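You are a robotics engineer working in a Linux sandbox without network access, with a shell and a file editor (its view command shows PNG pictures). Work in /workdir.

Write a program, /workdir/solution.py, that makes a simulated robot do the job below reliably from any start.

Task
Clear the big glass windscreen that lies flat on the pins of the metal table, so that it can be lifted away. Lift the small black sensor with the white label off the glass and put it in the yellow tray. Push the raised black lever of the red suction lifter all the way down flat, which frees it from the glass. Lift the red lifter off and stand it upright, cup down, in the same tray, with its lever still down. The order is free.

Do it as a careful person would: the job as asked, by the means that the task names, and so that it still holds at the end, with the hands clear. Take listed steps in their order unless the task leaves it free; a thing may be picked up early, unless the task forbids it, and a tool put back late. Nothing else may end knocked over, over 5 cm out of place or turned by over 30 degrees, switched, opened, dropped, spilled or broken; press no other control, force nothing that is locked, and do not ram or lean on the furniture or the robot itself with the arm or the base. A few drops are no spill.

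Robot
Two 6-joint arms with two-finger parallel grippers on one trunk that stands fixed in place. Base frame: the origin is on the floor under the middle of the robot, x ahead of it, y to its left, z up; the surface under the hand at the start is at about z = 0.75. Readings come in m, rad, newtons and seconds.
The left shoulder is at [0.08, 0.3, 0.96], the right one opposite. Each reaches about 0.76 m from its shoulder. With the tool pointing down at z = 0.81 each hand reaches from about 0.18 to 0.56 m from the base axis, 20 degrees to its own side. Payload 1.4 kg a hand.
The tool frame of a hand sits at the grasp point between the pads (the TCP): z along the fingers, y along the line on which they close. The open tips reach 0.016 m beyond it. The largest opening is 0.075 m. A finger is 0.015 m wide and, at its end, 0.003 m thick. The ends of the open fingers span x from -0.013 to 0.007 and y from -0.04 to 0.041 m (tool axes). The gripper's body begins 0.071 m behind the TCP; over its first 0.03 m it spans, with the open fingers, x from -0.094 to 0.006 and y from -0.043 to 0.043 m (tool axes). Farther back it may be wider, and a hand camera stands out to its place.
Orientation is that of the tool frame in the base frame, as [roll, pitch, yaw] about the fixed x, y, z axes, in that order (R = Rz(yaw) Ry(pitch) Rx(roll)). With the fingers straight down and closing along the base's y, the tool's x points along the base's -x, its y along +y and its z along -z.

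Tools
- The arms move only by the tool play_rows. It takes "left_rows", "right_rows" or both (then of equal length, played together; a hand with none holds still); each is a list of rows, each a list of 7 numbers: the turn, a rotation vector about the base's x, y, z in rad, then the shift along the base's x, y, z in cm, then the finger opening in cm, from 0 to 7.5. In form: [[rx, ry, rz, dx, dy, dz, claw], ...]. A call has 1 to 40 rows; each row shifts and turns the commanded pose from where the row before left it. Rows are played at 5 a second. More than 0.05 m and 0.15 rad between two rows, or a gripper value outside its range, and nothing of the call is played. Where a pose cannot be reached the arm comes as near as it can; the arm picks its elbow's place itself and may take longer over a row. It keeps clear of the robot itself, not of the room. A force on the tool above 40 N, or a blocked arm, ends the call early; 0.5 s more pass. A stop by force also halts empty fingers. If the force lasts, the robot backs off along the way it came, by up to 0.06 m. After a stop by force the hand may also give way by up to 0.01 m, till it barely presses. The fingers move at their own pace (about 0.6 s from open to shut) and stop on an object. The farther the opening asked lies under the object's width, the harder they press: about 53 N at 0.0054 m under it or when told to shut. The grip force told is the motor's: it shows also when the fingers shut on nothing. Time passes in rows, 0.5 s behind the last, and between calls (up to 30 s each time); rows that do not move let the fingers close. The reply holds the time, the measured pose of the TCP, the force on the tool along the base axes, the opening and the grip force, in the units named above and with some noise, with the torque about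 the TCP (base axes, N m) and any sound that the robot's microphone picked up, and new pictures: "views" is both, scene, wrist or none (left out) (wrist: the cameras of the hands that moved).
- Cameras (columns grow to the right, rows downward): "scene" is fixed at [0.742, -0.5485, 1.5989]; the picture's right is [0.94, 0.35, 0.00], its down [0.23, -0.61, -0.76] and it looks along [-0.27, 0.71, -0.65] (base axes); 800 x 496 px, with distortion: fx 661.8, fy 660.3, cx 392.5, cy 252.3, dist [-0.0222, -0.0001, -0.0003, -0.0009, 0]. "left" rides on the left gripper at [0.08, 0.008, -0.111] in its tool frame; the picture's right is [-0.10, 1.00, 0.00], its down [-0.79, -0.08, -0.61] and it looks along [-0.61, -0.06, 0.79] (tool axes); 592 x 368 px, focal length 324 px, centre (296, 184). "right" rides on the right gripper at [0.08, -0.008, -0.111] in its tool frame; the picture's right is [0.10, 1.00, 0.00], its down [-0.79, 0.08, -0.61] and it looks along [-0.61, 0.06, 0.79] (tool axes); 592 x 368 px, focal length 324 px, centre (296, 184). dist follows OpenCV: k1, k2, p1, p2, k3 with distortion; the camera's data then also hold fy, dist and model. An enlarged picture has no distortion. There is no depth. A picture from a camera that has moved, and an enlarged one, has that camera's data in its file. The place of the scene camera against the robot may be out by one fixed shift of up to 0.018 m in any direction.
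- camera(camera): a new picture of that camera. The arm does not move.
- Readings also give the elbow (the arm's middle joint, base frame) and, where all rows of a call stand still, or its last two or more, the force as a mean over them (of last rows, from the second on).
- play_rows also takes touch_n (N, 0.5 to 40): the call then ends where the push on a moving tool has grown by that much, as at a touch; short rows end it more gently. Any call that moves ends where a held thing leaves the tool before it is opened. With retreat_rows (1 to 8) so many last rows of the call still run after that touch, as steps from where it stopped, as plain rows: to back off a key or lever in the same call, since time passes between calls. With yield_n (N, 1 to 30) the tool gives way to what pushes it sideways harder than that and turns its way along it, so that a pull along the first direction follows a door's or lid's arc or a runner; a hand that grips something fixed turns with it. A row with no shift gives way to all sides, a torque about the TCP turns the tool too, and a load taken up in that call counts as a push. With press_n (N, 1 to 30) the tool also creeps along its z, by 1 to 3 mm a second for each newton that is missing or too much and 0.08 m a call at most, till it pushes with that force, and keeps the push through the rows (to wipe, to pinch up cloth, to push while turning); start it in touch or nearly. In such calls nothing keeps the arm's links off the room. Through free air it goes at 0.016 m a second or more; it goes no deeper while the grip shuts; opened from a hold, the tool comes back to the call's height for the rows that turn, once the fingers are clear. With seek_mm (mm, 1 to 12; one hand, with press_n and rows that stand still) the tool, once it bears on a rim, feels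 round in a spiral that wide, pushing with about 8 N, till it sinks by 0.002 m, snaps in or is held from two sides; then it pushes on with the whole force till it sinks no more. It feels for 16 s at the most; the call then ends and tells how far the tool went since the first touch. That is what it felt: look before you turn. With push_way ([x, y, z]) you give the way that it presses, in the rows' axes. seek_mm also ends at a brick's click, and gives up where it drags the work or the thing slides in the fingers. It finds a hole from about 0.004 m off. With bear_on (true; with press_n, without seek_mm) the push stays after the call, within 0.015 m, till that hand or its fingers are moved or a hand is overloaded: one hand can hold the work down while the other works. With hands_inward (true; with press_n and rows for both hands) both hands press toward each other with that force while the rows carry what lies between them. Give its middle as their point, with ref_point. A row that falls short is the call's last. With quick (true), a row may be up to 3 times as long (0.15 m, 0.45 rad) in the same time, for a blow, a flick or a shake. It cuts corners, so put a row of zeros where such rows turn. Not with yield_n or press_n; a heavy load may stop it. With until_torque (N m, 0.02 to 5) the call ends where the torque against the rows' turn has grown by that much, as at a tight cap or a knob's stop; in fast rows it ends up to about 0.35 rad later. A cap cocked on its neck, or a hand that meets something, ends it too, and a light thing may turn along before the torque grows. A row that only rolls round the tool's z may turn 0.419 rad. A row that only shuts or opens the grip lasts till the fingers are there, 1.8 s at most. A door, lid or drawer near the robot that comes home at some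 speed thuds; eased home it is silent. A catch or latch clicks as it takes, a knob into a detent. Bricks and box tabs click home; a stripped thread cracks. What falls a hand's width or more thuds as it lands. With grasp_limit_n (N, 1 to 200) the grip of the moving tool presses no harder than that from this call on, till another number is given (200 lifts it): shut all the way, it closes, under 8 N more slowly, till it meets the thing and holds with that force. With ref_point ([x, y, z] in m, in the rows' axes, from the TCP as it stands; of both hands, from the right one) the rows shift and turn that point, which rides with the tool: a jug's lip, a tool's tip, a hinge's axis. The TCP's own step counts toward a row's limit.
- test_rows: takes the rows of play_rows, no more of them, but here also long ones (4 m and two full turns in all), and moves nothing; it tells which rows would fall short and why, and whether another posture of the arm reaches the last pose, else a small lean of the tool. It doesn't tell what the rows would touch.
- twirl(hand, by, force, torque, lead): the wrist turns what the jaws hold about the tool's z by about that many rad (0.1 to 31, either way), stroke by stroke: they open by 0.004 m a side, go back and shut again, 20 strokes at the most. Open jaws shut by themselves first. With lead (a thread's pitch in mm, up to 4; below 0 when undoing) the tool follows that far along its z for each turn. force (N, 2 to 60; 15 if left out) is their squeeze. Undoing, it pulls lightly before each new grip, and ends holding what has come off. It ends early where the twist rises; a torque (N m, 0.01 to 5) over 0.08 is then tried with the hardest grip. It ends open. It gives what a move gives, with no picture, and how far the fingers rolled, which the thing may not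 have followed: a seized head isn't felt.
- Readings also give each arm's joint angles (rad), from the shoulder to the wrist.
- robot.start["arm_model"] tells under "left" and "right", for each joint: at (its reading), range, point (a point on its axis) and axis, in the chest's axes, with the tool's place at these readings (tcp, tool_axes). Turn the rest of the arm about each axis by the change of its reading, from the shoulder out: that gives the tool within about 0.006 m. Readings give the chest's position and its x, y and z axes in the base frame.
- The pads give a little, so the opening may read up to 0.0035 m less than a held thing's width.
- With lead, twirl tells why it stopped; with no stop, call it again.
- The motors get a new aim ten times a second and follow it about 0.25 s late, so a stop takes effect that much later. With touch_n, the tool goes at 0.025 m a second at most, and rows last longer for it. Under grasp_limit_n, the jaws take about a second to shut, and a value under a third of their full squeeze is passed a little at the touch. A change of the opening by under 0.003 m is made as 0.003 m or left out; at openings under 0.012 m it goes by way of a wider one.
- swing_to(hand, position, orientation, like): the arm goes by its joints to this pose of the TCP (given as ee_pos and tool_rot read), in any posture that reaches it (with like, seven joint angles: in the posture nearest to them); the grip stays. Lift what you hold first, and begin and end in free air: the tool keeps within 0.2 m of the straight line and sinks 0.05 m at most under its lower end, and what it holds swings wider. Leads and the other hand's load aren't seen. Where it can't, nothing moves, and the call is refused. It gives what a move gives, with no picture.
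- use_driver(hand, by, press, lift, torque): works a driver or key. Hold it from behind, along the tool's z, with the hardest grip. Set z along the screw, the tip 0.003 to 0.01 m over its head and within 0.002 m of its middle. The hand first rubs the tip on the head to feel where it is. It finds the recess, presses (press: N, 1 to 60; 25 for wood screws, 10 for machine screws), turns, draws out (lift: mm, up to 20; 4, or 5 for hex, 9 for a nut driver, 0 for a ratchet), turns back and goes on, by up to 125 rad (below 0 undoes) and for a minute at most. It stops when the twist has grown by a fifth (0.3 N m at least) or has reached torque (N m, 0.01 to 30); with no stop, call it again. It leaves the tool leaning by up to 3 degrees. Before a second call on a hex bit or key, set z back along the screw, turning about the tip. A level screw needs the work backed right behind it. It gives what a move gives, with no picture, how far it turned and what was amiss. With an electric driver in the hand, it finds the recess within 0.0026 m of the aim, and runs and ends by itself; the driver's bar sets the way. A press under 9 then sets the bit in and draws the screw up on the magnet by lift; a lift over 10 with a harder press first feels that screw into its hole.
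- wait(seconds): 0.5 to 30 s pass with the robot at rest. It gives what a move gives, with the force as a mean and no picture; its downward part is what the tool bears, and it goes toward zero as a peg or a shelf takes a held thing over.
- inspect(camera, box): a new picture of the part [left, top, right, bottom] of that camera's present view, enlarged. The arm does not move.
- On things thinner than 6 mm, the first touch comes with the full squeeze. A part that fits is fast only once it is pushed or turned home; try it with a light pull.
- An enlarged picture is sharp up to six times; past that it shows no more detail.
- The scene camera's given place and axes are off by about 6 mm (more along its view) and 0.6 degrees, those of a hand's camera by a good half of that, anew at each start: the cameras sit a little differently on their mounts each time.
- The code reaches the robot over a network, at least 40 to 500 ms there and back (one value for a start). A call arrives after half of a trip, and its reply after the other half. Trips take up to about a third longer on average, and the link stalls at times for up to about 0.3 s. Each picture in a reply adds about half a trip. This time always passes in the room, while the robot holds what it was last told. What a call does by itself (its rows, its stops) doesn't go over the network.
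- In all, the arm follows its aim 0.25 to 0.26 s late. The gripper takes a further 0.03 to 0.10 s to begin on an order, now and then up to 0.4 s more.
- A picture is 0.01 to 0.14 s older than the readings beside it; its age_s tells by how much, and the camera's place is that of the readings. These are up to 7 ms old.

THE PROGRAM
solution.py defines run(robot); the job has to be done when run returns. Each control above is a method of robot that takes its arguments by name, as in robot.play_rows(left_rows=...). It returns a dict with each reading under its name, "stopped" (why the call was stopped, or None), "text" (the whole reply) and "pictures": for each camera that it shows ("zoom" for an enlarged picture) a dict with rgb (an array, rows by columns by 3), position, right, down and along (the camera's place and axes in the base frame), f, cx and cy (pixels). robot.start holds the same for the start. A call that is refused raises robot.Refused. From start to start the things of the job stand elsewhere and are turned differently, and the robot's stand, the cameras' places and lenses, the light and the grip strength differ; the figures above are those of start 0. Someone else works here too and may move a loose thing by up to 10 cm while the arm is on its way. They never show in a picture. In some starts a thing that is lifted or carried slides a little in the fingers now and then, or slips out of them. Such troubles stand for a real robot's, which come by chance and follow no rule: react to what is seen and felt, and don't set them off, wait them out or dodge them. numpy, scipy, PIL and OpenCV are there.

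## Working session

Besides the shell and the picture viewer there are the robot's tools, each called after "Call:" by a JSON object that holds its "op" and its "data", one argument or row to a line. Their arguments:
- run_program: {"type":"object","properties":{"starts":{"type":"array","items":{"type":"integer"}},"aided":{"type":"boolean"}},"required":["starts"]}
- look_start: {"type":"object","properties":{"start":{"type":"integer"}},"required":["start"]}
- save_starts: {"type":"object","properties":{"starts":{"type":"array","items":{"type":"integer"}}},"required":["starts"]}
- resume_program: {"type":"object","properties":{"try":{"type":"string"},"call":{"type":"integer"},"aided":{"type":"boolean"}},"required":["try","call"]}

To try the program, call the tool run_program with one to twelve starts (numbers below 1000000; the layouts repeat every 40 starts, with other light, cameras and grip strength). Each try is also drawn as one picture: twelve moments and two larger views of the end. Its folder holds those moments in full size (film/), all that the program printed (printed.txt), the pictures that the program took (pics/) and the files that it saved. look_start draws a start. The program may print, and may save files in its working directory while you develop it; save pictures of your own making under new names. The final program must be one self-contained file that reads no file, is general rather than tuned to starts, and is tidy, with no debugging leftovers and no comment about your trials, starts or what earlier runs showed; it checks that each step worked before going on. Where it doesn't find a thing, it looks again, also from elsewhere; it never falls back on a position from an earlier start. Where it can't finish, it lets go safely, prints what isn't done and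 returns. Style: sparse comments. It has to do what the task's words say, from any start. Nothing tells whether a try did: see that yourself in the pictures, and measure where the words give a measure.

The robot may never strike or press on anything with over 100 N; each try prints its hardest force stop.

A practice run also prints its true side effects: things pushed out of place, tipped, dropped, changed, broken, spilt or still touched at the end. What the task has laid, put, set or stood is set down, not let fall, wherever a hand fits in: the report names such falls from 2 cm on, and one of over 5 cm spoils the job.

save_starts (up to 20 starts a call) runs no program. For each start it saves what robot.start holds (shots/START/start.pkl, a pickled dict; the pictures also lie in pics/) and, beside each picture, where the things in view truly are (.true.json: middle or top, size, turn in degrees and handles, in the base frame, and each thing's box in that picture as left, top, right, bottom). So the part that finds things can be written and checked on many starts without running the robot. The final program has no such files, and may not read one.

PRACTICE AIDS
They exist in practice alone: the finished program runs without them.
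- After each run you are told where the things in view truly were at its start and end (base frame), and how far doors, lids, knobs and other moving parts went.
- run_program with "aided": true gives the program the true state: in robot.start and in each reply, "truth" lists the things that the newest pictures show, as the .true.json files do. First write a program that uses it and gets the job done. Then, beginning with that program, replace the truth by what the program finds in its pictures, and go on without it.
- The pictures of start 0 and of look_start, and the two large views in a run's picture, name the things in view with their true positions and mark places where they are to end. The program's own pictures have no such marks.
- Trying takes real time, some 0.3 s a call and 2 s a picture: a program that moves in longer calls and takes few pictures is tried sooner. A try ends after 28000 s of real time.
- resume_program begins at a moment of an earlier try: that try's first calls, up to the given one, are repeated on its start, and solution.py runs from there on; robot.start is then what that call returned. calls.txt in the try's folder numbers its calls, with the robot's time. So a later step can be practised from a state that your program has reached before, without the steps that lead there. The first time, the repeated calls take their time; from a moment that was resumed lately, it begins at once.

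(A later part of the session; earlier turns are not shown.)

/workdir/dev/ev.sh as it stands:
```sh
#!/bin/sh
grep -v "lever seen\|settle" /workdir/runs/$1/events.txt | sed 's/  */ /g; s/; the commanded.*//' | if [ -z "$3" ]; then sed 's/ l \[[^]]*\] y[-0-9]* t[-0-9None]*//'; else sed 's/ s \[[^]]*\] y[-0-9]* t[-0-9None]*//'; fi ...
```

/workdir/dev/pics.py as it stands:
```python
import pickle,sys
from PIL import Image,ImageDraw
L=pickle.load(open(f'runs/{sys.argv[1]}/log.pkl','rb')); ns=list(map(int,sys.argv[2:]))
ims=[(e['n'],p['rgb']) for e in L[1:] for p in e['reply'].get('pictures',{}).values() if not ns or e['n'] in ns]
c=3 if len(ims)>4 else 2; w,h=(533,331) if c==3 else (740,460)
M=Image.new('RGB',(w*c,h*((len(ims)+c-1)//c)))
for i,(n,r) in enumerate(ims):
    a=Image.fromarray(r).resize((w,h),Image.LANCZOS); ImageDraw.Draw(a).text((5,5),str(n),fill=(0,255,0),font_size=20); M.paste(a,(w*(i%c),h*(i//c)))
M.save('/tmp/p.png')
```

```bash
cd /workdir && dev/ev.sh 028_start8 0-75 | cut -c1-130
```

```text
 0 0.0 sight lifter scene ok NEW 1.00/1.0 d [nan nan nan] range 1.04 err [-18 14 0 -2]
 0 0.0 sight tray scene MISS 0.27/0.5 0.27/0.5 d [nan nan nan] range nan 
 0 0.0 sight sensor scene ok NEW 0.85/1.0 0.42/1.0 0.49/1.0 0.85/1.0 d [nan nan nan] range 0.99 err [-21 13 0 0]
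 4 18.7 FIND tray
 5 18.7 sight tray scene MISS 0.27/0.5 0.27/0.5 d [nan nan nan] range nan 
 7 30.0 travel left miss [ 2 -2 0] lean 6 q [-0.8 0.44 1.6 1. 0.01 -0.31] s [637 -70 981] y150 t4
 8 30.0 sight tray hand MISS 0.06/0.2 d [nan nan nan] range nan 
 12 51.8 travel right miss [-1 -1 -1] lean 25 q [ 0.51 0.26 1.95 0.7 0.37 -1.13] s [637 -70 981] y150 t4
 13 51.8 sight tray hand MISS d [nan nan nan] range nan 
 15 69.5 travel left miss [-1 0 -1] lean 13 q [-0.26 0.29 1.82 1.25 0.11 -0.14] s [637 -70 981] y150 t4
 16 69.5 sight tray hand MISS 0.83/0.5 d [nan nan nan] range nan 
 18 85.7 travel right miss [ 0 -1 -1] lean 31 q [-0.06 0.37 1.7 1.55 -0.31 0.53] s [637 -70 981] y150 t4
 19 85.7 sight tray hand MISS 1.00/0.6 d [nan nan nan] range nan 
 19 85.7 SETBACK in find the tray is nowhere to be seen
 19 85.7 FIND tray
 21 94.0 sight tray scene MISS 0.27/0.5 0.27/0.5 d [nan nan nan] range nan 
 23 105.0 travel left miss [ 0 0 -1] lean 7 q [-0.75 0.39 1.63 1.07 0.11 -0.04] s [637 -70 981] y150 t4
 24 105.0 sight tray hand MISS 0.10/0.6 d [nan nan nan] range nan 
 26 124.5 travel right miss [1 0 0] lean 7 q [ 0.5 0.4 1.76 1.1 -0.02 -0. ] s [637 -70 981] y150 t4
 27 124.5 sight tray hand MISS 1.00/0.6 d [nan nan nan] range nan 
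 29 143.9 travel left miss [-1 1 0] lean 12 q [-0.27 0.37 1.57 1.39 0.13 -0.67] s [637 -70 981] y150 t4
 30 143.9 sight tray hand ok NEW 1.00/0.7 d [nan nan nan] range 0.34 err [17 -4 -7 85]
 30 143.9 FETCH_SENSOR
 30 143.9 LOOK lifter
 31 153.4 travel left miss [ 0 -1 -2] lean 53 q [-0.34 0.32 1.06 0.83 -0.14 1.17] s [637 -70 981] y150 t4
 32 153.4 sight lifter hand ok 1.00/1.0 d [18.3 14.3 23.6] range 0.32 err [-5 -4 0 -2]
 32 153.4 sight sensor hand ok 0.96/1.0 d [-3. 1.9 4.2] range 0.43 err [-6 -9 0 -1]
 32 153.4 LOOK sensor
 34 165.2 travel left miss [1 1 0] lean 69 q [-0.53 0.67 0.76 0.44 0.16 -1.17] s [637 -70 981] y150 t4
 35 165.2 sight sensor hand ok -1.84/1.0 0.05/1.0 1.01/1.0 1.01/1.0 d [4.9 9.7 7. ] range 0.23 err [-4 -6 -1 0]
 35 165.2 APPROACH cost 4.0 lean 67
 36 171.8 travel left miss [ 0 0 -3] lean 67 q [-0.58 0.74 0.82 0.36 -0.01 -0. ] s [637 -70 981] y150 t4
 37 171.8 sight sensor hand MISS -1.74/1.0 -0.25/1.0 -1.15/1.0 -0.26/1.0 d [0. 0. 0.] range 0.16 err [-4 -6 -1 0]
 38 171.8 sight sensor scene ok 0.78/1.0 0.51/1.0 0.78/1.0 0.78/1.0 d [ 0. -0. 1.] range 0.99 err [-4 -6 -1 0]
 39 178.9 slide [ 0 0 -4] [ 610 -61 1019] s [637 -70 981] y150 t4 51.9
 41 182.9 slide [0 2 2] [625 -69 987] s [637 -70 981] y150 t4 51.9
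 43 186.2 grip 0 0.055 s [638 -68 981] y150 t4
 44 188.4 slide [ 0 0 -4] [ 625 -71 1021] HELD[-4 -8 3] s [ 637 -68 1013] y150 t3 51.9
 44 188.4 PLACE_SENSOR
 44 188.4 APPROACH cost 1.8 lean 27
 45 196.2 travel left miss [ 1 -1 -1] lean 26 q [-0.8 0.39 1.72 0.59 -0.24 -0.46] HELD[-2 -7 -2] s [357 40 828] y169 t40 tray[ 0 3
 46 196.2 sight tray hand MISS 0.46/0.4 1.00/0.7 d [0. 0. 0.] range 0.24 err [ 19 15 -16 89]
 47 196.2 sight tray scene MISS 0.04/0.4 0.14/0.5 d [0. 0. 0.] range 1.34 err [ 19 15 -16 89]
 47 196.2 LOOK tray
 48 202.3 travel left miss [ 1 1 -2] lean 15 q [-0.67 0.5 1.57 0.77 -0.09 0.82] HELD[-2 -6 -4] s [409 100 825] y122 t60 tray[69 -3
 49 202.3 sight tray hand ok NEW 0.30/0.7 0.94/1.0 d [-14.4 28.7 -0.8] range 0.24 err [-5 -6 0 0]
 49 202.3 SETBACK in approach the tray has moved, or what the hand holds
 49 202.3 SETBACK in place_sensor the tray has moved, or what the hand holds
 49 202.3 PLACE_SENSOR
 49 202.3 APPROACH cost 1.8 lean 43
 50 209.8 travel left miss [ 1 2 -3] lean 42 q [-0.37 0.42 1.75 0.76 0.75 1.41] HELD[-4 -7 -4] s [379 97 829] y79 t22 tray[60 26]
 51 209.8 sight tray hand ok 1.00/0.5 1.00/0.5 d [ 0.4 -3.8 -3.4] range 0.23 err [-7 -2 0 0]
 52 211.8 slide [ 2 0 -2] [374 99 834] HELD[-6 -5 0] s [379 97 826] y79 t22 tray[60 26] 51.9
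 53 213.3 spot [-61 -26 13] yaw 180 tilt 22 tray err [-7 -2 0 0]
 54 215.8 slide [0 0 0] [373 98 793] HELD[-7 -6 0] s [379 98 785] y80 t23 tray[61 26] 51.9
 55 218.0 slide [-1 0 2] [372 98 780] HELD[-9 -6 -1] s [379 98 773] y80 t23 tray[61 26] 51.9
 56 219.7 grip 0.067 0.067 s [378 93 765] y81 t0 tray[56 26]
 57 222.6 slide [-2 0 -2] [371 99 829] s [378 93 765] y81 t0 tray[56 26] 51.9
 57 222.6 LOOK sensor
 58 225.0 travel left miss [ 0 0 -1] lean 35 q [-0.5 0.41 1.79 0.57 0.55 1.35] s [378 93 765] y81 t0 tray[56 26]
 59 225.0 sight sensor hand ok 1.05/1.0 d [-0.2 2.3 9.1] range 0.17 err [-9 -6 0 -1]
 59 225.0 PUSH_LEVER
 59 225.0 LOOK lifter
 61 238.9 travel left miss [ 0 0 -3] lean 52 q [-0.37 0.51 0.8 0.88 -0.25 -1.78] s [378 93 765] y81 t0 tray[56 26]
 62 238.9 sight lifter hand ok 1.00/1.0 d [2.5 1.7 0.1] range 0.27 err [-2 -4 1 -1]
 62 238.9 APPROACH cost 0.0 lean 52
 63 241.3 grip 0 0.0 s [378 93 765] y81 t0 tray[56 26]
 64 243.9 travel left miss [ 1 1 -4] lean 52 q [-0.35 0.52 0.89 0.8 -0.32 -1.54] s [378 93 765] y81 t0 tray[56 26]
 65 243.9 sight lifter hand ok 0.99/1.0 d [ 0.2 0.3 -0.6] range 0.22 err [-2 -4 1 -1]
 66 245.8 slide [ 2 0 -5] [ 625 106 1069] s [378 93 765] y81 t0 tray[56 26] 51.9
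 69 251.6 slide [-2 -2 15] [ 622 102 1063] s [378 93 765] y81 t0 tray[56 26] 50.3
 70 253.9 slide [-9 -3 0] [ 607 100 1042] s [378 93 765] y81 t0 tray[56 26] 30.8
 71 256.2 ['heard: click']
 71 256.2 slide [-11 0 -19] [ 597 102 1013] s [378 93 765] y81 t0 tray[56 26] -0.0
 72 258.6 slide [-3 0 -7] [ 599 101 1012] s [378 93 765] y81 t0 tray[56 26] -0.0
 73 260.7 slide [3 0 6] [ 602 99 1011] s [378 93 765] y81 t0 tray[56 26] -0.0
 74 263.0 slide [ 0 1 -1] [ 576 105 1056] s [378 93 765] y81 t0 tray[56 26] -0.0
 74 263.0 FETCH_LIFTER
 74 263.0 LOOK lifter
 75 271.2 travel left miss [0 0 0] lean 69 q [-0.44 0.42 1.21 0.24 -0.22 1.65] s [378 93 765] y81 t0 tray[56 26]
```

View /workdir/runs/028_start8/film.png

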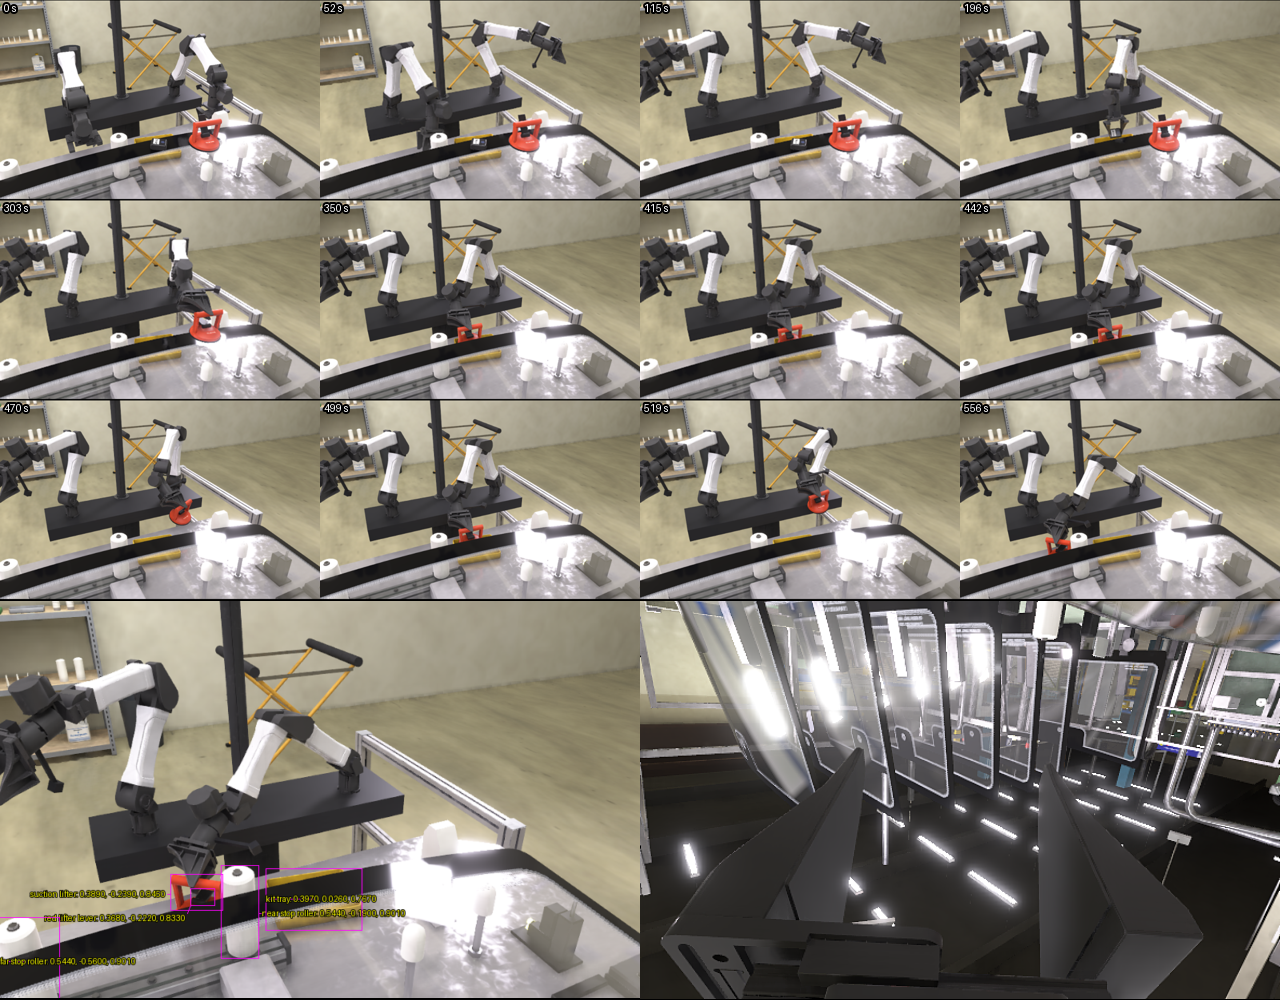

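```bash
cd /workdir && python3 dev/pics.py 028_start8 8 13 16 19 24 27 30 37 46; dev/ev.sh 028_start8 75-135 l| cut -c1-150 | head -70
```

```text
 75 271.2 travel left miss [0 0 0] lean 69 q [-0.44 0.42 1.21 0.24 -0.22 1.65] tray[56 26] l [ 670 106 1005] y0 t6
 76 271.2 sight lifter hand ok 1.00/1.0 d [0.4 4. 1.6] range 0.26 err [-3 -2 1 -1]
 76 271.2 APPROACH cost 4.7 lean 70
 77 274.1 grip 0.048 0.0476 tray[56 26] l [ 670 106 1005] y0 t6
 78 277.4 travel left miss [ 0 0 -2] lean 70 q [-0.48 0.43 1.37 0.07 -0.29 1.39] tray[56 26] l [ 670 106 1005] y0 t6
 79 277.4 sight lifter hand ok 0.99/1.0 d [ 0.1 0.3 -0.4] range 0.22 err [-3 -2 1 -1]
 80 279.3 slide [ 1 1 -2] [ 623 119 1056] tray[56 26] l [ 670 106 1005] y0 t6 -0.0
 83 285.4 slide [-1 0 4] [ 668 111 1045] tray[56 26] l [ 670 106 1005] y0 t6 -0.0
 85 288.7 grip 0 0.021 tray[56 26] l [ 670 106 1005] y0 t6
 89 292.8 slide [ 0 2 -11] [ 669 112 1046] HELD[-4 -1 3] tray[56 26] l [ 668 107 1006] y0 t5 -0.0
 93 296.8 slide [ 0 0 -9] [ 669 111 1063] HELD[-4 -3 3] tray[56 26] l [ 669 107 1023] y0 t5 -0.0
 97 300.9 slide [ 1 1 -9] [ 670 112 1078] HELD[-5 -2 2] tray[56 26] l [ 670 107 1039] y0 t5 -0.0
100 304.1 PLACE_LIFTER
100 304.1 APPROACH cost 4.2 lean 63
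111 317.0 travel left miss [ 0 -2 3] lean 63 q [-1.05 0.44 1.89 -0.17 -0.73 1.14] HELD[-7 -4 1] tray[56 26] l [406 -3 867] y-5 t7 tray[-33 -20]
112 317.0 hold [0.2 0.5 0.3] [0.5 3.7 1.6]
112 317.0 sight tray hand MISS 1.00/0.0 d [0. 0. 0.] range 0.23 err [-6 -1 1 0]
113 317.0 sight tray scene MISS 0.03/0.2 0.11/0.2 d [0. 0. 0.] range 1.33 err [-6 -1 1 0]
113 317.0 LOOK tray
113 317.0 SETBACK in look the left arm finds no view of the tray
113 317.0 SETBACK in approach the left arm finds no view of the tray
113 317.0 SETBACK in place_lifter the left arm finds no view of the tray
113 317.0 PLACE_LIFTER
113 317.0 APPROACH cost 4.2 lean 63
116 321.6 travel left miss [ 0 -3 3] lean 63 q [-1.06 0.45 1.89 -0.19 -0.73 1.14] HELD[-6 0 2] tray[56 26] l [405 -7 866] y-5 t6 tray[-37 -19]
117 321.6 hold [0. 0. 0.2] [-0. 0.1 0. ]
117 321.6 sight tray hand MISS 1.00/0.0 d [0. 0. 0.] range 0.23 err [-6 -1 1 0]
118 321.6 sight tray scene MISS 0.04/0.1 0.10/0.2 d [0. 0. 0.] range 1.33 err [-6 -1 1 0]
118 321.6 LOOK tray
118 321.6 SETBACK in look the left arm finds no view of the tray
118 321.6 SETBACK in approach the left arm finds no view of the tray
118 321.6 SETBACK in place_lifter the left arm finds no view of the tray
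118 321.6 PLACE_LIFTER
118 321.6 APPROACH cost 4.2 lean 63
121 326.2 travel left miss [ 0 -2 4] lean 64 q [-1.06 0.45 1.9 -0.21 -0.74 1.15] HELD[-5 0 3] tray[56 26] l [405 -7 866] y-5 t6 tray[-37 -19]
122 326.2 hold [-0. 0.1 -0.1] [ 0. -0. -0.]
122 326.2 sight tray hand MISS 1.00/0.0 d [0. 0. 0.] range 0.23 err [-6 -1 1 0]
123 326.2 sight tray scene MISS 0.04/0.1 0.10/0.2 d [0. 0. 0.] range 1.33 err [-6 -1 1 0]
123 326.2 LOOK tray
123 326.2 SETBACK in look the left arm finds no view of the tray
123 326.2 SETBACK in approach the left arm finds no view of the tray
123 326.2 SETBACK in place_lifter the left arm finds no view of the tray
123 326.2 PLACE_LIFTER
123 326.2 APPROACH cost 4.2 lean 63
126 331.0 travel left miss [ 0 -3 4] lean 64 q [-1.06 0.45 1.9 -0.21 -0.74 1.15] HELD[-6 0 3] tray[56 26] l [405 -7 866] y-5 t6 tray[-37 -19]
127 331.0 hold [-0. -0.1 -0.1] [-0. -0. 0.]
127 331.0 sight tray hand MISS 1.00/0.0 d [0. 0. 0.] range 0.23 err [-6 -1 1 0]
128 331.0 sight tray scene MISS 0.02/0.2 0.10/0.2 d [0. 0. 0.] range 1.33 err [-6 -1 1 0]
128 331.0 LOOK tray
128 331.0 SETBACK in look the left arm finds no view of the tray
128 331.0 SETBACK in approach the left arm finds no view of the tray
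128 331.0 SETBACK in place_lifter the left arm finds no view of the tray
128 331.0 PLACE_LIFTER
128 331.0 APPROACH cost 4.2 lean 63
131 335.6 travel left miss [ 0 -3 4] lean 64 q [-1.06 0.45 1.9 -0.21 -0.74 1.15] HELD[-6 -1 3] tray[56 26] l [405 -7 866] y-5 t6 tray[-37 -19]
132 335.6 hold [-0. -0.1 0. ] [0. 0. 0.]
132 335.6 sight tray hand MISS 1.00/0.0 d [0. 0. 0.] range 0.23 err [-6 -1 1 0]
133 335.6 sight tray scene MISS 0.02/0.2 0.10/0.2 d [0. 0. 0.] range 1.33 err [-6 -1 1 0]
133 335.6 LOOK tray
133 335.6 SETBACK in look the left arm finds no view of the tray
133 335.6 SETBACK in approach the left arm finds no view of the tray
133 335.6 SETBACK in place_lifter the left arm finds no view of the tray
133 335.6 PLACE_LIFTER
133 335.6 APPROACH cost 4.2 lean 63
```

View /tmp/p.png

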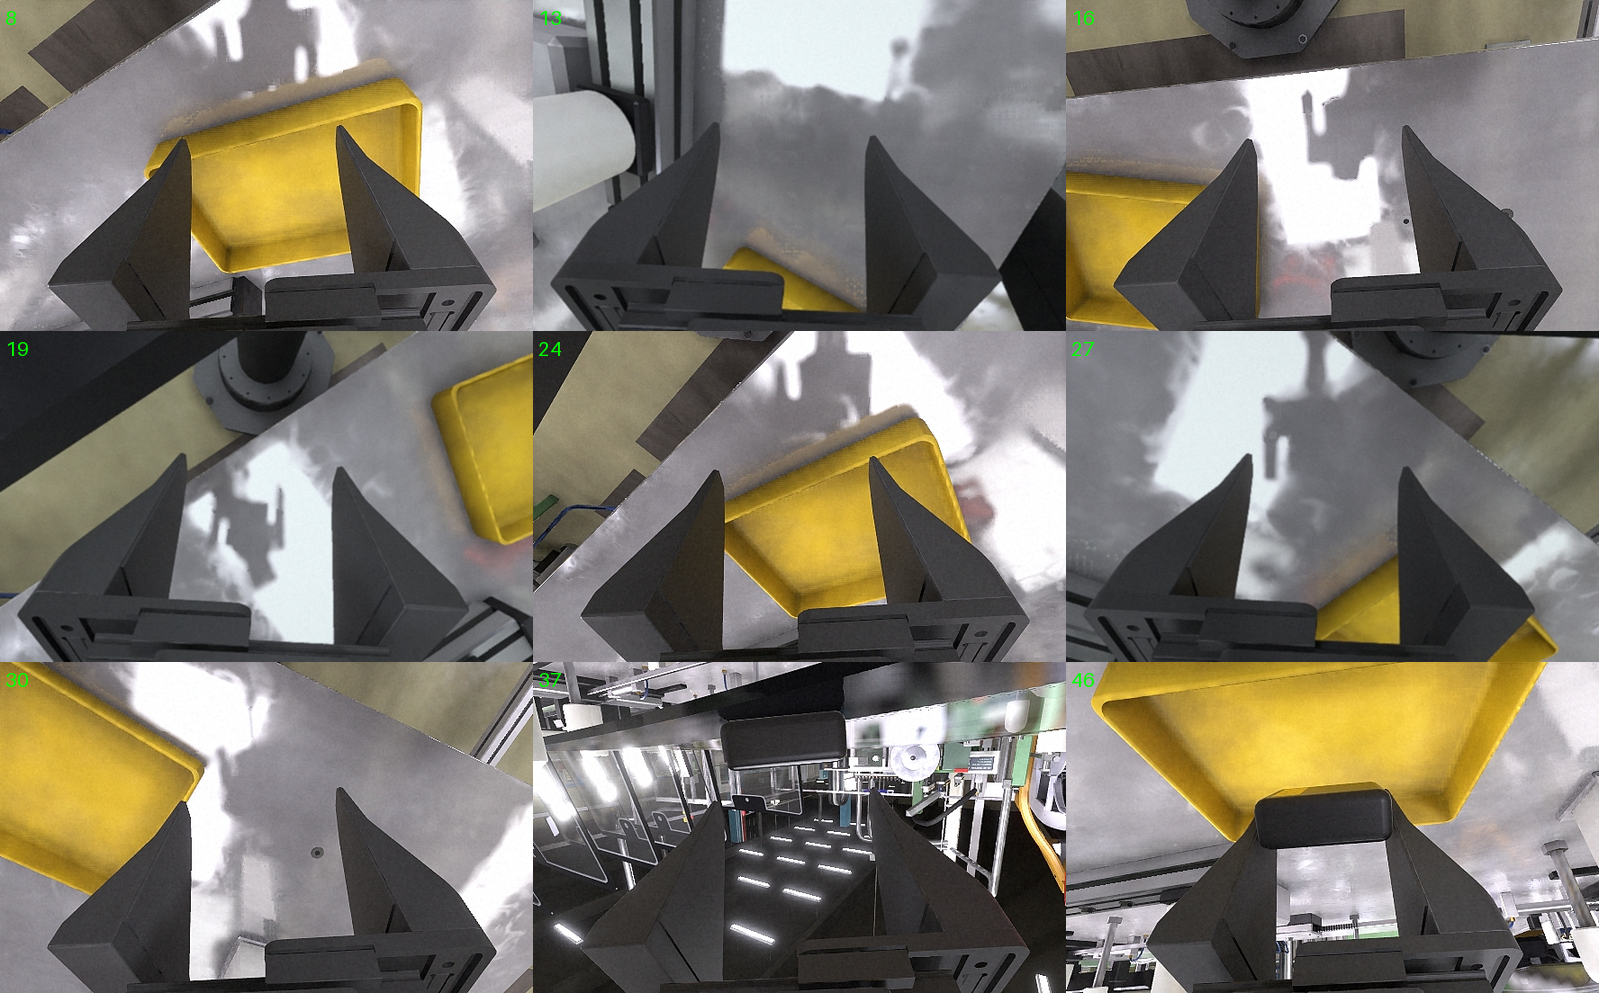

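```bash
cd /workdir && cat dev/src/2_vision.py
```

```text
# ---------------------------------------------------------------- the things' shapes (origin: middle of the foot)

TABLE_TOP, TRAY_FLOOR = 0.75, 0.004
TRAY_HALF, TRAY_HEIGHT, TRAY_WALL = np.array([0.1, 0.08]), 0.035, 0.004
SENSOR_HALF, SENSOR_HEIGHT, LABEL_Y, DOT_Y = np.array([0.023, 0.028]), 0.022, 0.0105, -0.013
CUP_RADIUS, BAR_HEIGHT, BAR_RADIUS, BAR_HALF = 0.059, 0.0858, 0.0107, 0.0565
PIVOT_HEIGHT, LEVER_LENGTH, LEVER_RAISED = 0.0354, 0.072, 52 * DEG
LIFTER_SEAT, GLASS_SLOPE, GLASS_CURVE, GLASS_EDGE = 0.9568, 0.1, 0.13, -0.09


def ring(radius, z, n=32):
    a = np.arange(n) * 2 * np.pi / n
    return np.c_[radius * np.cos(a), radius * np.sin(a), np.full(n, z)]


def corners(middle, half):
    return np.transpose(grid(*[(-1, 1)] * 3)) * half + middle


LIFTER_RED = [np.vstack([ring(0.058, 0.0035), ring(0.0546, 0.013), ring(0.0346, 0.0198), ring(0.012, 0.026)]),
              np.vstack([ring(BAR_RADIUS, y, 20) for y in (-BAR_HALF, BAR_HALF)])[:, [0, 2, 1]] + [0, 0, BAR_HEIGHT],
              *(corners([0, y, 0.05], [0.0079, 0.0055, 0.036]) for y in (-0.0488, 0.0488))]
LEVER = corners([-LEVER_LENGTH / 2, 0, 0], [LEVER_LENGTH / 2, 0.013, 0.003])
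BODIES = dict(lifter=[*LIFTER_RED, np.vstack([ring(CUP_RADIUS + 0.002, z) for z in (0, 0.005)]),
                      LEVER * [1.15, 1.2, 2.5] + [0.007, 0, PIVOT_HEIGHT]],
              sensor=[corners([0, 0, SENSOR_HEIGHT / 2], [*SENSOR_HALF, SENSOR_HEIGHT / 2])])
TRAY_YELLOW = [np.vstack([ring(0.009, 0, 16) + c
                          for c in corners([0, 0, TRAY_HEIGHT / 2], [*TRAY_HALF - 0.009, TRAY_HEIGHT / 2])])]


def glass_height(y):
    """Along the glass, from where the lifter first stood."""
    y = np.maximum(y, -GLASS_SLOPE / GLASS_CURVE / 2)
    return LIFTER_SEAT - GLASS_SLOPE * y - GLASS_CURVE * y ** 2


def sensor_face(x, y):
    """Brightness of the sensor's top: a white label with two words of print, a blue dot, black round them."""
    def patch(middle, half):
        return np.clip(0.5 + np.minimum(half[X] - np.abs(x - middle), half[Y] - np.abs(y - LABEL_Y)) / 0.001, 0, 1)

    dot = np.clip(0.5 + (0.007 - np.hypot(x, y - DOT_Y)) / 0.001, 0, 1)
    words = patch(-0.0075, (0.007, 0.0038)) + patch(0.0087, (0.0057, 0.0038))
    return patch(0, (0.0174, 0.0112)) - 0.4 * words + 0.32 * dot


# ---------------------------------------------------------------- pictures

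# quality: how well a pose explains the picture; extent: whether enough of the thing shows to rule out other poses
Fit = namedtuple('Fit', 'quality extent pose left jacobian', defaults=[-1, 1, None, None, None])


def blur(image, sigma):
    return cv2.GaussianBlur(image.astype(np.float32), (0, 0), sigma)


def given_pose(picture):
    T = shift(*picture['position'])
    T[:3, :3] = Rotation.from_matrix(np.array([picture['right'], picture['down'], picture['along']]).T).as_matrix()
    return T


class View:
    """A picture, and its camera's pose as a function of the filter's state. Points are in camera axes."""

    def __init__(self, picture, pose, free=True):
        self.rgb, self.pose, self.f = np.asarray(picture['rgb']), pose, float(picture['f'])
        self.free = np.broadcast_to(free, self.rgb.shape[:2])
        self.K = np.array([[self.f, 0, picture['cx'] - 0.5], [0, picture.get('fy', self.f), picture['cy'] - 0.5], [0, 0, 1]])
        self.dist = np.array(picture.get('dist', np.zeros(5)), float)

    def flat(self, points):
        return self.f * points[..., :2] / np.maximum(points[..., 2:], 0.01)

    def unbent(self, pixels):
        return self.f * cv2.undistortPoints(pixels.reshape(-1, 1, 2).astype(float), self.K, self.dist).reshape(-1, 2)

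    def pixels(self, points):
        x, y = np.moveaxis(np.clip(self.flat(points) / self.f, -1.5, 1.5), -1, 0)
        k1, k2, p1, p2, k3 = self.dist
        r = x * x + y * y
        gain = 1 + r * (k1 + r * (k2 + r * k3)) + 2 * (p1 * y + p2 * x)
        return np.stack([x * gain + p2 * r, y * gain + p1 * r], -1) * np.diag(self.K)[:2] + self.K[:2, 2]

    def sample(self, image, points):
        return cv2.remap(image, self.pixels(points).astype(np.float32), None, cv2.INTER_LINEAR)

    def cover(self, parts, T):
        image = np.zeros(self.rgb.shape[:2], np.uint8)
        for part in parts:
            cv2.fillConvexPoly(image, cv2.convexHull(self.pixels(apply(T, part)).round().astype(np.int32)), 1)
        return image > 0


def edge_points(mask):
    fine = cv2.resize(blur(mask, 0.7), None, fx=3, fy=3) > 0.5
    contours = [c[:, 0] for c in cv2.findContours(fine.astype(np.uint8), cv2.RETR_LIST, cv2.CHAIN_APPROX_NONE)[0]]
    points = np.vstack([c for c in contours if len(c) > 60] + [np.zeros((0, 2))]) / 3 - 1 / 3
    return points[((points > 1) & (points < np.array(mask.shape[::-1]) - 2)).all(1)]


def outside(view, parts, T, points):
    """How far picture points lie outside the outline of convex parts."""
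    distances = []
    for part in parts:
        flat = view.flat(apply(T, part))
        hull = flat[cv2.convexHull(flat.astype(np.float32), returnPoints=False).ravel()]
        normals = (np.roll(hull, -1, 0) - hull)[:, ::-1] * [1, -1]
        normals /= np.linalg.norm(normals, axis=1, keepdims=True) + 1e-12
        distances.append((points @ normals.T - (hull * normals).sum(1)).max(1))
    return np.min(distances, 0)


def fit_pose(residual, T, prior, scales):
    """Refines the pose T in camera axes. Returns it with the residuals and their Jacobian there."""
    for scale in scales:
        result = least_squares(lambda v: np.r_[residual(T @ twist(v), scale), prior(T @ twist(v))], np.zeros(6),
                               x_scale=[0.03] * 3 + [0.002] * 3, max_nfev=15, xtol=1e-4, ftol=1e-4,
                               jac=lambda v: slopes(lambda P: np.r_[residual(P, scale), prior(P)], T, v))
        T = T @ twist(result.x)
    return T, residual(T, scales[-1]), slopes(lambda P: residual(P, scales[-1]), T, np.zeros(6))


def slopes(function, T, v):
    steps = np.diag([2e-3] * 3 + [1e-4] * 3)
    here = function(T @ twist(v))
    return np.stack([(function(P) - here) / step for P, step in zip(T @ twist(v + steps), np.diag(steps))], 1)


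class Coloured:
    """A thing known by the outline of its coloured parts."""
    cell, yaws, two_way, lookalikes = 0.004, np.arange(0, 180, 10) * DEG, True, [np.eye(4)]

    def evidence(self, view):
        may_hide = (view.rgb.max(2) < 70) | LIFTER.mask(view)
        return np.where(self.mask(view), 1, np.where(may_hide, 0, -0.6)).astype(np.float32)

    def match(self, plans, x, y):
        return sum(cv2.filter2D(plan, -1, kernel.astype(np.float32) / np.abs(kernel).sum())
                   for plan, kernel in zip(plans, self.kernels(x, y))) / len(plans)

    def fit(self, view, T, prior):
        near = view.cover(self.parts, T)
        _, labels = cv2.connectedComponents(self.mask(view, near).astype(np.uint8))
        mask = self.whole(np.isin(labels, labels[near & (labels > 0)]))
        points = edge_points(mask)
        columns, rows = points.round().astype(int).T
        points = points[blur(view.free, 2)[rows, columns] > 0.95]
        length = len(points) / 3
        if length < 40:
            return Fit()
        points = view.unbent(points[::1 + len(points) // 300])
        grain = max(1.0, 0.0006 * view.f / T[2, 3])

        def residual(P, scale):
            d = outside(view, self.parts, P, points) / (scale * grain)
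            return np.sign(d) * np.sqrt(np.log1p(d * d)) * np.sqrt(40 / len(d))

        T, left, jacobian = fit_pose(residual, T, prior, (12, 4, 1))
        d = outside(view, self.parts, T, points) / grain
        covered = view.cover(self.parts, T) & view.free
        filled = mask[covered].sum() / max(1, (covered & (self.evidence(view) != 0)).sum())
        outline = np.mean(np.abs(d) < 1.5) * length / (self.girth * view.f / T[2, 3])
        quality = min(filled / 0.7, 1) * (1 - 2 * np.mean(d > 3)) * min(1, 2 * np.mean(np.abs(d) < 1.5))
        return Fit(quality, min(outline / 0.6, 1), T, left, jacobian)


class Lifter(Coloured):
    name, parts, girth, layers, radius = 'lifter', LIFTER_RED, 0.55, (0.012, BAR_HEIGHT), 0.085
    marks = np.vstack([ring(0.055, 0.01, 10), [(0, y, BAR_HEIGHT) for y in (-BAR_HALF, -0.02, 0.02, BAR_HALF)]])

    def mask(self, view, near=None):
        r, g, b = np.moveaxis(blur(view.rgb, 0.7), -1, 0)
        excess = r - np.maximum(g, b)
        core = (excess > 0.42 * r) & (r > 50)
        if near is None or not (core & near).any():
            return core
        return (excess > 0.5 * np.median(excess[core & near])) & (excess > 0.3 * r)

    def whole(self, mask):
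        return mask

    def kernels(self, x, y):
        r, along = np.hypot(x, y), np.abs(y) < BAR_HALF
        return [(r < 0.055) - 1.0 * ((r > 0.066) & (r < 0.084)),
                along * ((np.abs(x) < 0.01) - 0.4 * ((np.abs(x) > 0.016) & (np.abs(x) < 0.032)))]


class Tray(Coloured):
    name, parts, girth, layers, radius = 'tray', TRAY_YELLOW, 0.65, (TRAY_HEIGHT / 2,), 0.18
    marks = np.array([(x, y, TRAY_HEIGHT) for x in (-0.1, -0.03, 0.03, 0.1) for y in (-0.08, 0, 0.08) if y or abs(x) == 0.1])

    def mask(self, view, near=None):
        r, g, b = np.moveaxis(blur(view.rgb, 0.7), -1, 0)
        core = (b < 0.5 * g) & (g > 0.55 * r) & (g < 0.98 * r) & (r > 40)
        if near is None or not (core & near).any():
            return core
        return core & (b < min(0.5, np.median((b / np.maximum(g, 1))[core & near]) + 0.25) * g)

    def whole(self, mask):
        return binary_fill_holes(mask)

    def kernels(self, x, y):
        beyond = np.maximum(np.abs(x) - TRAY_HALF[0], np.abs(y) - TRAY_HALF[1])
        return [(beyond < 0) - 1.0 * ((beyond > 0.012) & (beyond < 0.04))]


class Sensor:
    """Known by the pattern on its top."""
    name, layers, radius = 'sensor', (SENSOR_HEIGHT,), 0.036
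    cell, yaws, two_way = 0.002, np.arange(0, 360, 12) * DEG, False
    marks, lookalikes = ring(0.027, SENSOR_HEIGHT, 8), [np.eye(4), shift(y=2 * LABEL_Y) @ turn(Z, np.pi)]

    def evidence(self, view):
        return blur(view.rgb[..., 2], 0.6)

    def match(self, plans, x, y):
        face = blur(sensor_face(x, y), 0.7)
        top = ((np.abs(x) < SENSOR_HALF[0]) & (np.abs(y) < SENSOR_HALF[1])).astype(np.float32)
        top /= top.sum()
        face = top * (face - (top * face).sum()) / np.sqrt((top * face ** 2).sum() - (top * face).sum() ** 2)
        spread = cv2.filter2D(plans[0] ** 2, -1, top) - cv2.filter2D(plans[0], -1, top) ** 2
        return cv2.filter2D(plans[0], -1, face) / np.sqrt(np.maximum(spread, 0) + 50)

    def fit(self, view, T, prior):
        x, y = np.meshgrid(np.arange(-27, 28) * 0.001, np.arange(-32, 33) * 0.001)
        points, pixel = np.dstack([x, y, np.full_like(x, SENSOR_HEIGHT)]), 1000 * T[2, 3] / view.f
        face, top = blur(sensor_face(x, y), 0.7 * pixel), (np.abs(x) < 0.0205) & (np.abs(y) < 0.0255)
        image, free = blur(view.rgb.mean(2), max(0.5, 0.4 / pixel)), blur(view.free, 2)
        weight = 10 / np.sqrt(top.sum()) * min(3, 2 / pixel)

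        def detail(values, sigma):
            """Without the slow changes that glare makes, and scaled to unit variance."""
            fine, coarse = (blur(values * shown, s) / (blur(shown, s) + 1e-6) for s in (sigma, sigma + 6))
            values = (fine - coarse)[shown].astype(float)
            return (values - values.mean()) / (values.std() + 1e-3)

        def residual(P, sigma):
            return weight * (detail(view.sample(image, apply(P, points)), sigma) - expected)

        for sigma in (3, 1.2):
            shown = top & (view.sample(free, apply(T, points)) > 0.95)
            if shown.sum() < 0.5 * top.sum():
                return Fit()
            expected = detail(face, sigma)
            T, left, jacobian = fit_pose(residual, T, prior, [sigma])
        likeness = 1 - np.mean((left / weight) ** 2) / 2
        rgb, from_dot = view.sample(view.rgb, apply(T, points)).astype(float), np.hypot(x, y - DOT_Y)
        blueness = rgb @ [-0.5, -0.5, 1] / (np.percentile(rgb[..., 2], 90) + 1)
        dot = blueness[from_dot < 0.005].mean() - blueness[(from_dot > 0.009) & (from_dot < 0.011)].mean()
        return Fit(min((likeness - 0.75) / 0.22, dot / 0.08), min(1, 1.2 * shown.sum() / top.sum()), T, left, jacobian)


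LIFTER, TRAY, SENSOR = Lifter(), Tray(), Sensor()


def search(thing, view, camera, ground, count=3):
    """The likeliest places (x, y, yaw) of a thing; ground(x, y) is its support's height, or nan where it can't be."""
    x, y = np.meshgrid(np.arange(0.05, 1.05, thing.cell), np.arange(-0.9, 0.7, thing.cell))
    z = ground(x, y)
    rows, columns = np.isfinite(z).any(1), np.isfinite(z).any(0)
    x, y, z = (a[rows][:, columns] for a in (x, y, z))
    evidence, possible = thing.evidence(view), np.isfinite(z)
    z = np.where(possible, z, np.nanmean(z))
    layers = [apply(inverse(camera), np.dstack([x, y, z + height])) for height in thing.layers]
    plans = [view.sample(evidence, layer) for layer in layers]
    shown = blur(view.sample(view.free.astype(np.float32), layers[0]), thing.radius / thing.cell / 3)
    n = int(thing.radius / thing.cell)
    u, v = np.meshgrid(*[np.arange(-n, n + 1) * thing.cell] * 2)
    scores = np.array([thing.match(plans, u * np.cos(a) + v * np.sin(a), v * np.cos(a) - u * np.sin(a))
                       for a in thing.yaws])
    best, places = np.where(possible, scores.max(0) * np.sqrt(shown), -1), []
    while len(places) < count and best.max() > (0.8 * places[0][0] if places else 0.1):
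        i = np.unravel_index(best.argmax(), best.shape)
        places.append((best[i], x[i], y[i], thing.yaws[scores[:, i[0], i[1]].argmax()]))
        best[np.hypot(x - x[i], y - y[i]) < thing.radius / 2] = -1
    return [place[1:] for place in places]


def lever_angle(view, T):
    """The angle at which the lever best explains the dark patch on the red lifter at T."""
    red = view.cover(LIFTER_RED, T)
    darkness = np.where(LIFTER.mask(view, red), -1, 1) * (red & view.free)
    angles = np.linspace(0, LEVER_RAISED, 9)
    return angles[np.argmax([darkness[view.cover([LEVER], T @ shift(z=PIVOT_HEIGHT) @ turn(Y, a))].sum() for a in angles])]


def fingertips(rgb, side):
    """The pixels of the two open fingertips, from the best match of their outline."""
    outline = np.array([[-33, 38], [-17, 18], [-3.2, 0.6], [0, 0], [2.8, 0.8], [6.6, 18], [4.5, 48]])
    light = np.log(blur(rgb.mean(2), 0.8) + 12)
    gx, gy = cv2.Sobel(light, -1, 1, 0) / 8, cv2.Sobel(light, -1, 0, 1) / 8
    roll, tips = turn(Z, -0.1 if side == 'left' else 0.1)[:2, :2], []
    for mirror, column in ((1, 175), (-1, 347)):
        points, score = (outline * [mirror, 1]) @ roll.T, 0
            length = np.linalg.norm(b - a)
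            across = np.tanh(mirror * (gx * (b - a)[1] - gy * (b - a)[0]) / length / 0.1).astype(np.float32)
            for u, v in np.linspace(a, b, 20):
                score = score + np.clip(length, 7, 20) * cv2.getRectSubPix(across, (70, 70), (column + 34.5 + u, 149.5 + v))
        score = cv2.resize(score, None, fx=5, fy=5, interpolation=cv2.INTER_CUBIC)
        v, u = np.unravel_index(score.argmax(), score.shape)
        tips.append([column + (u - 2) / 5, 115 + (v - 2) / 5])
    return np.array(tips)
```

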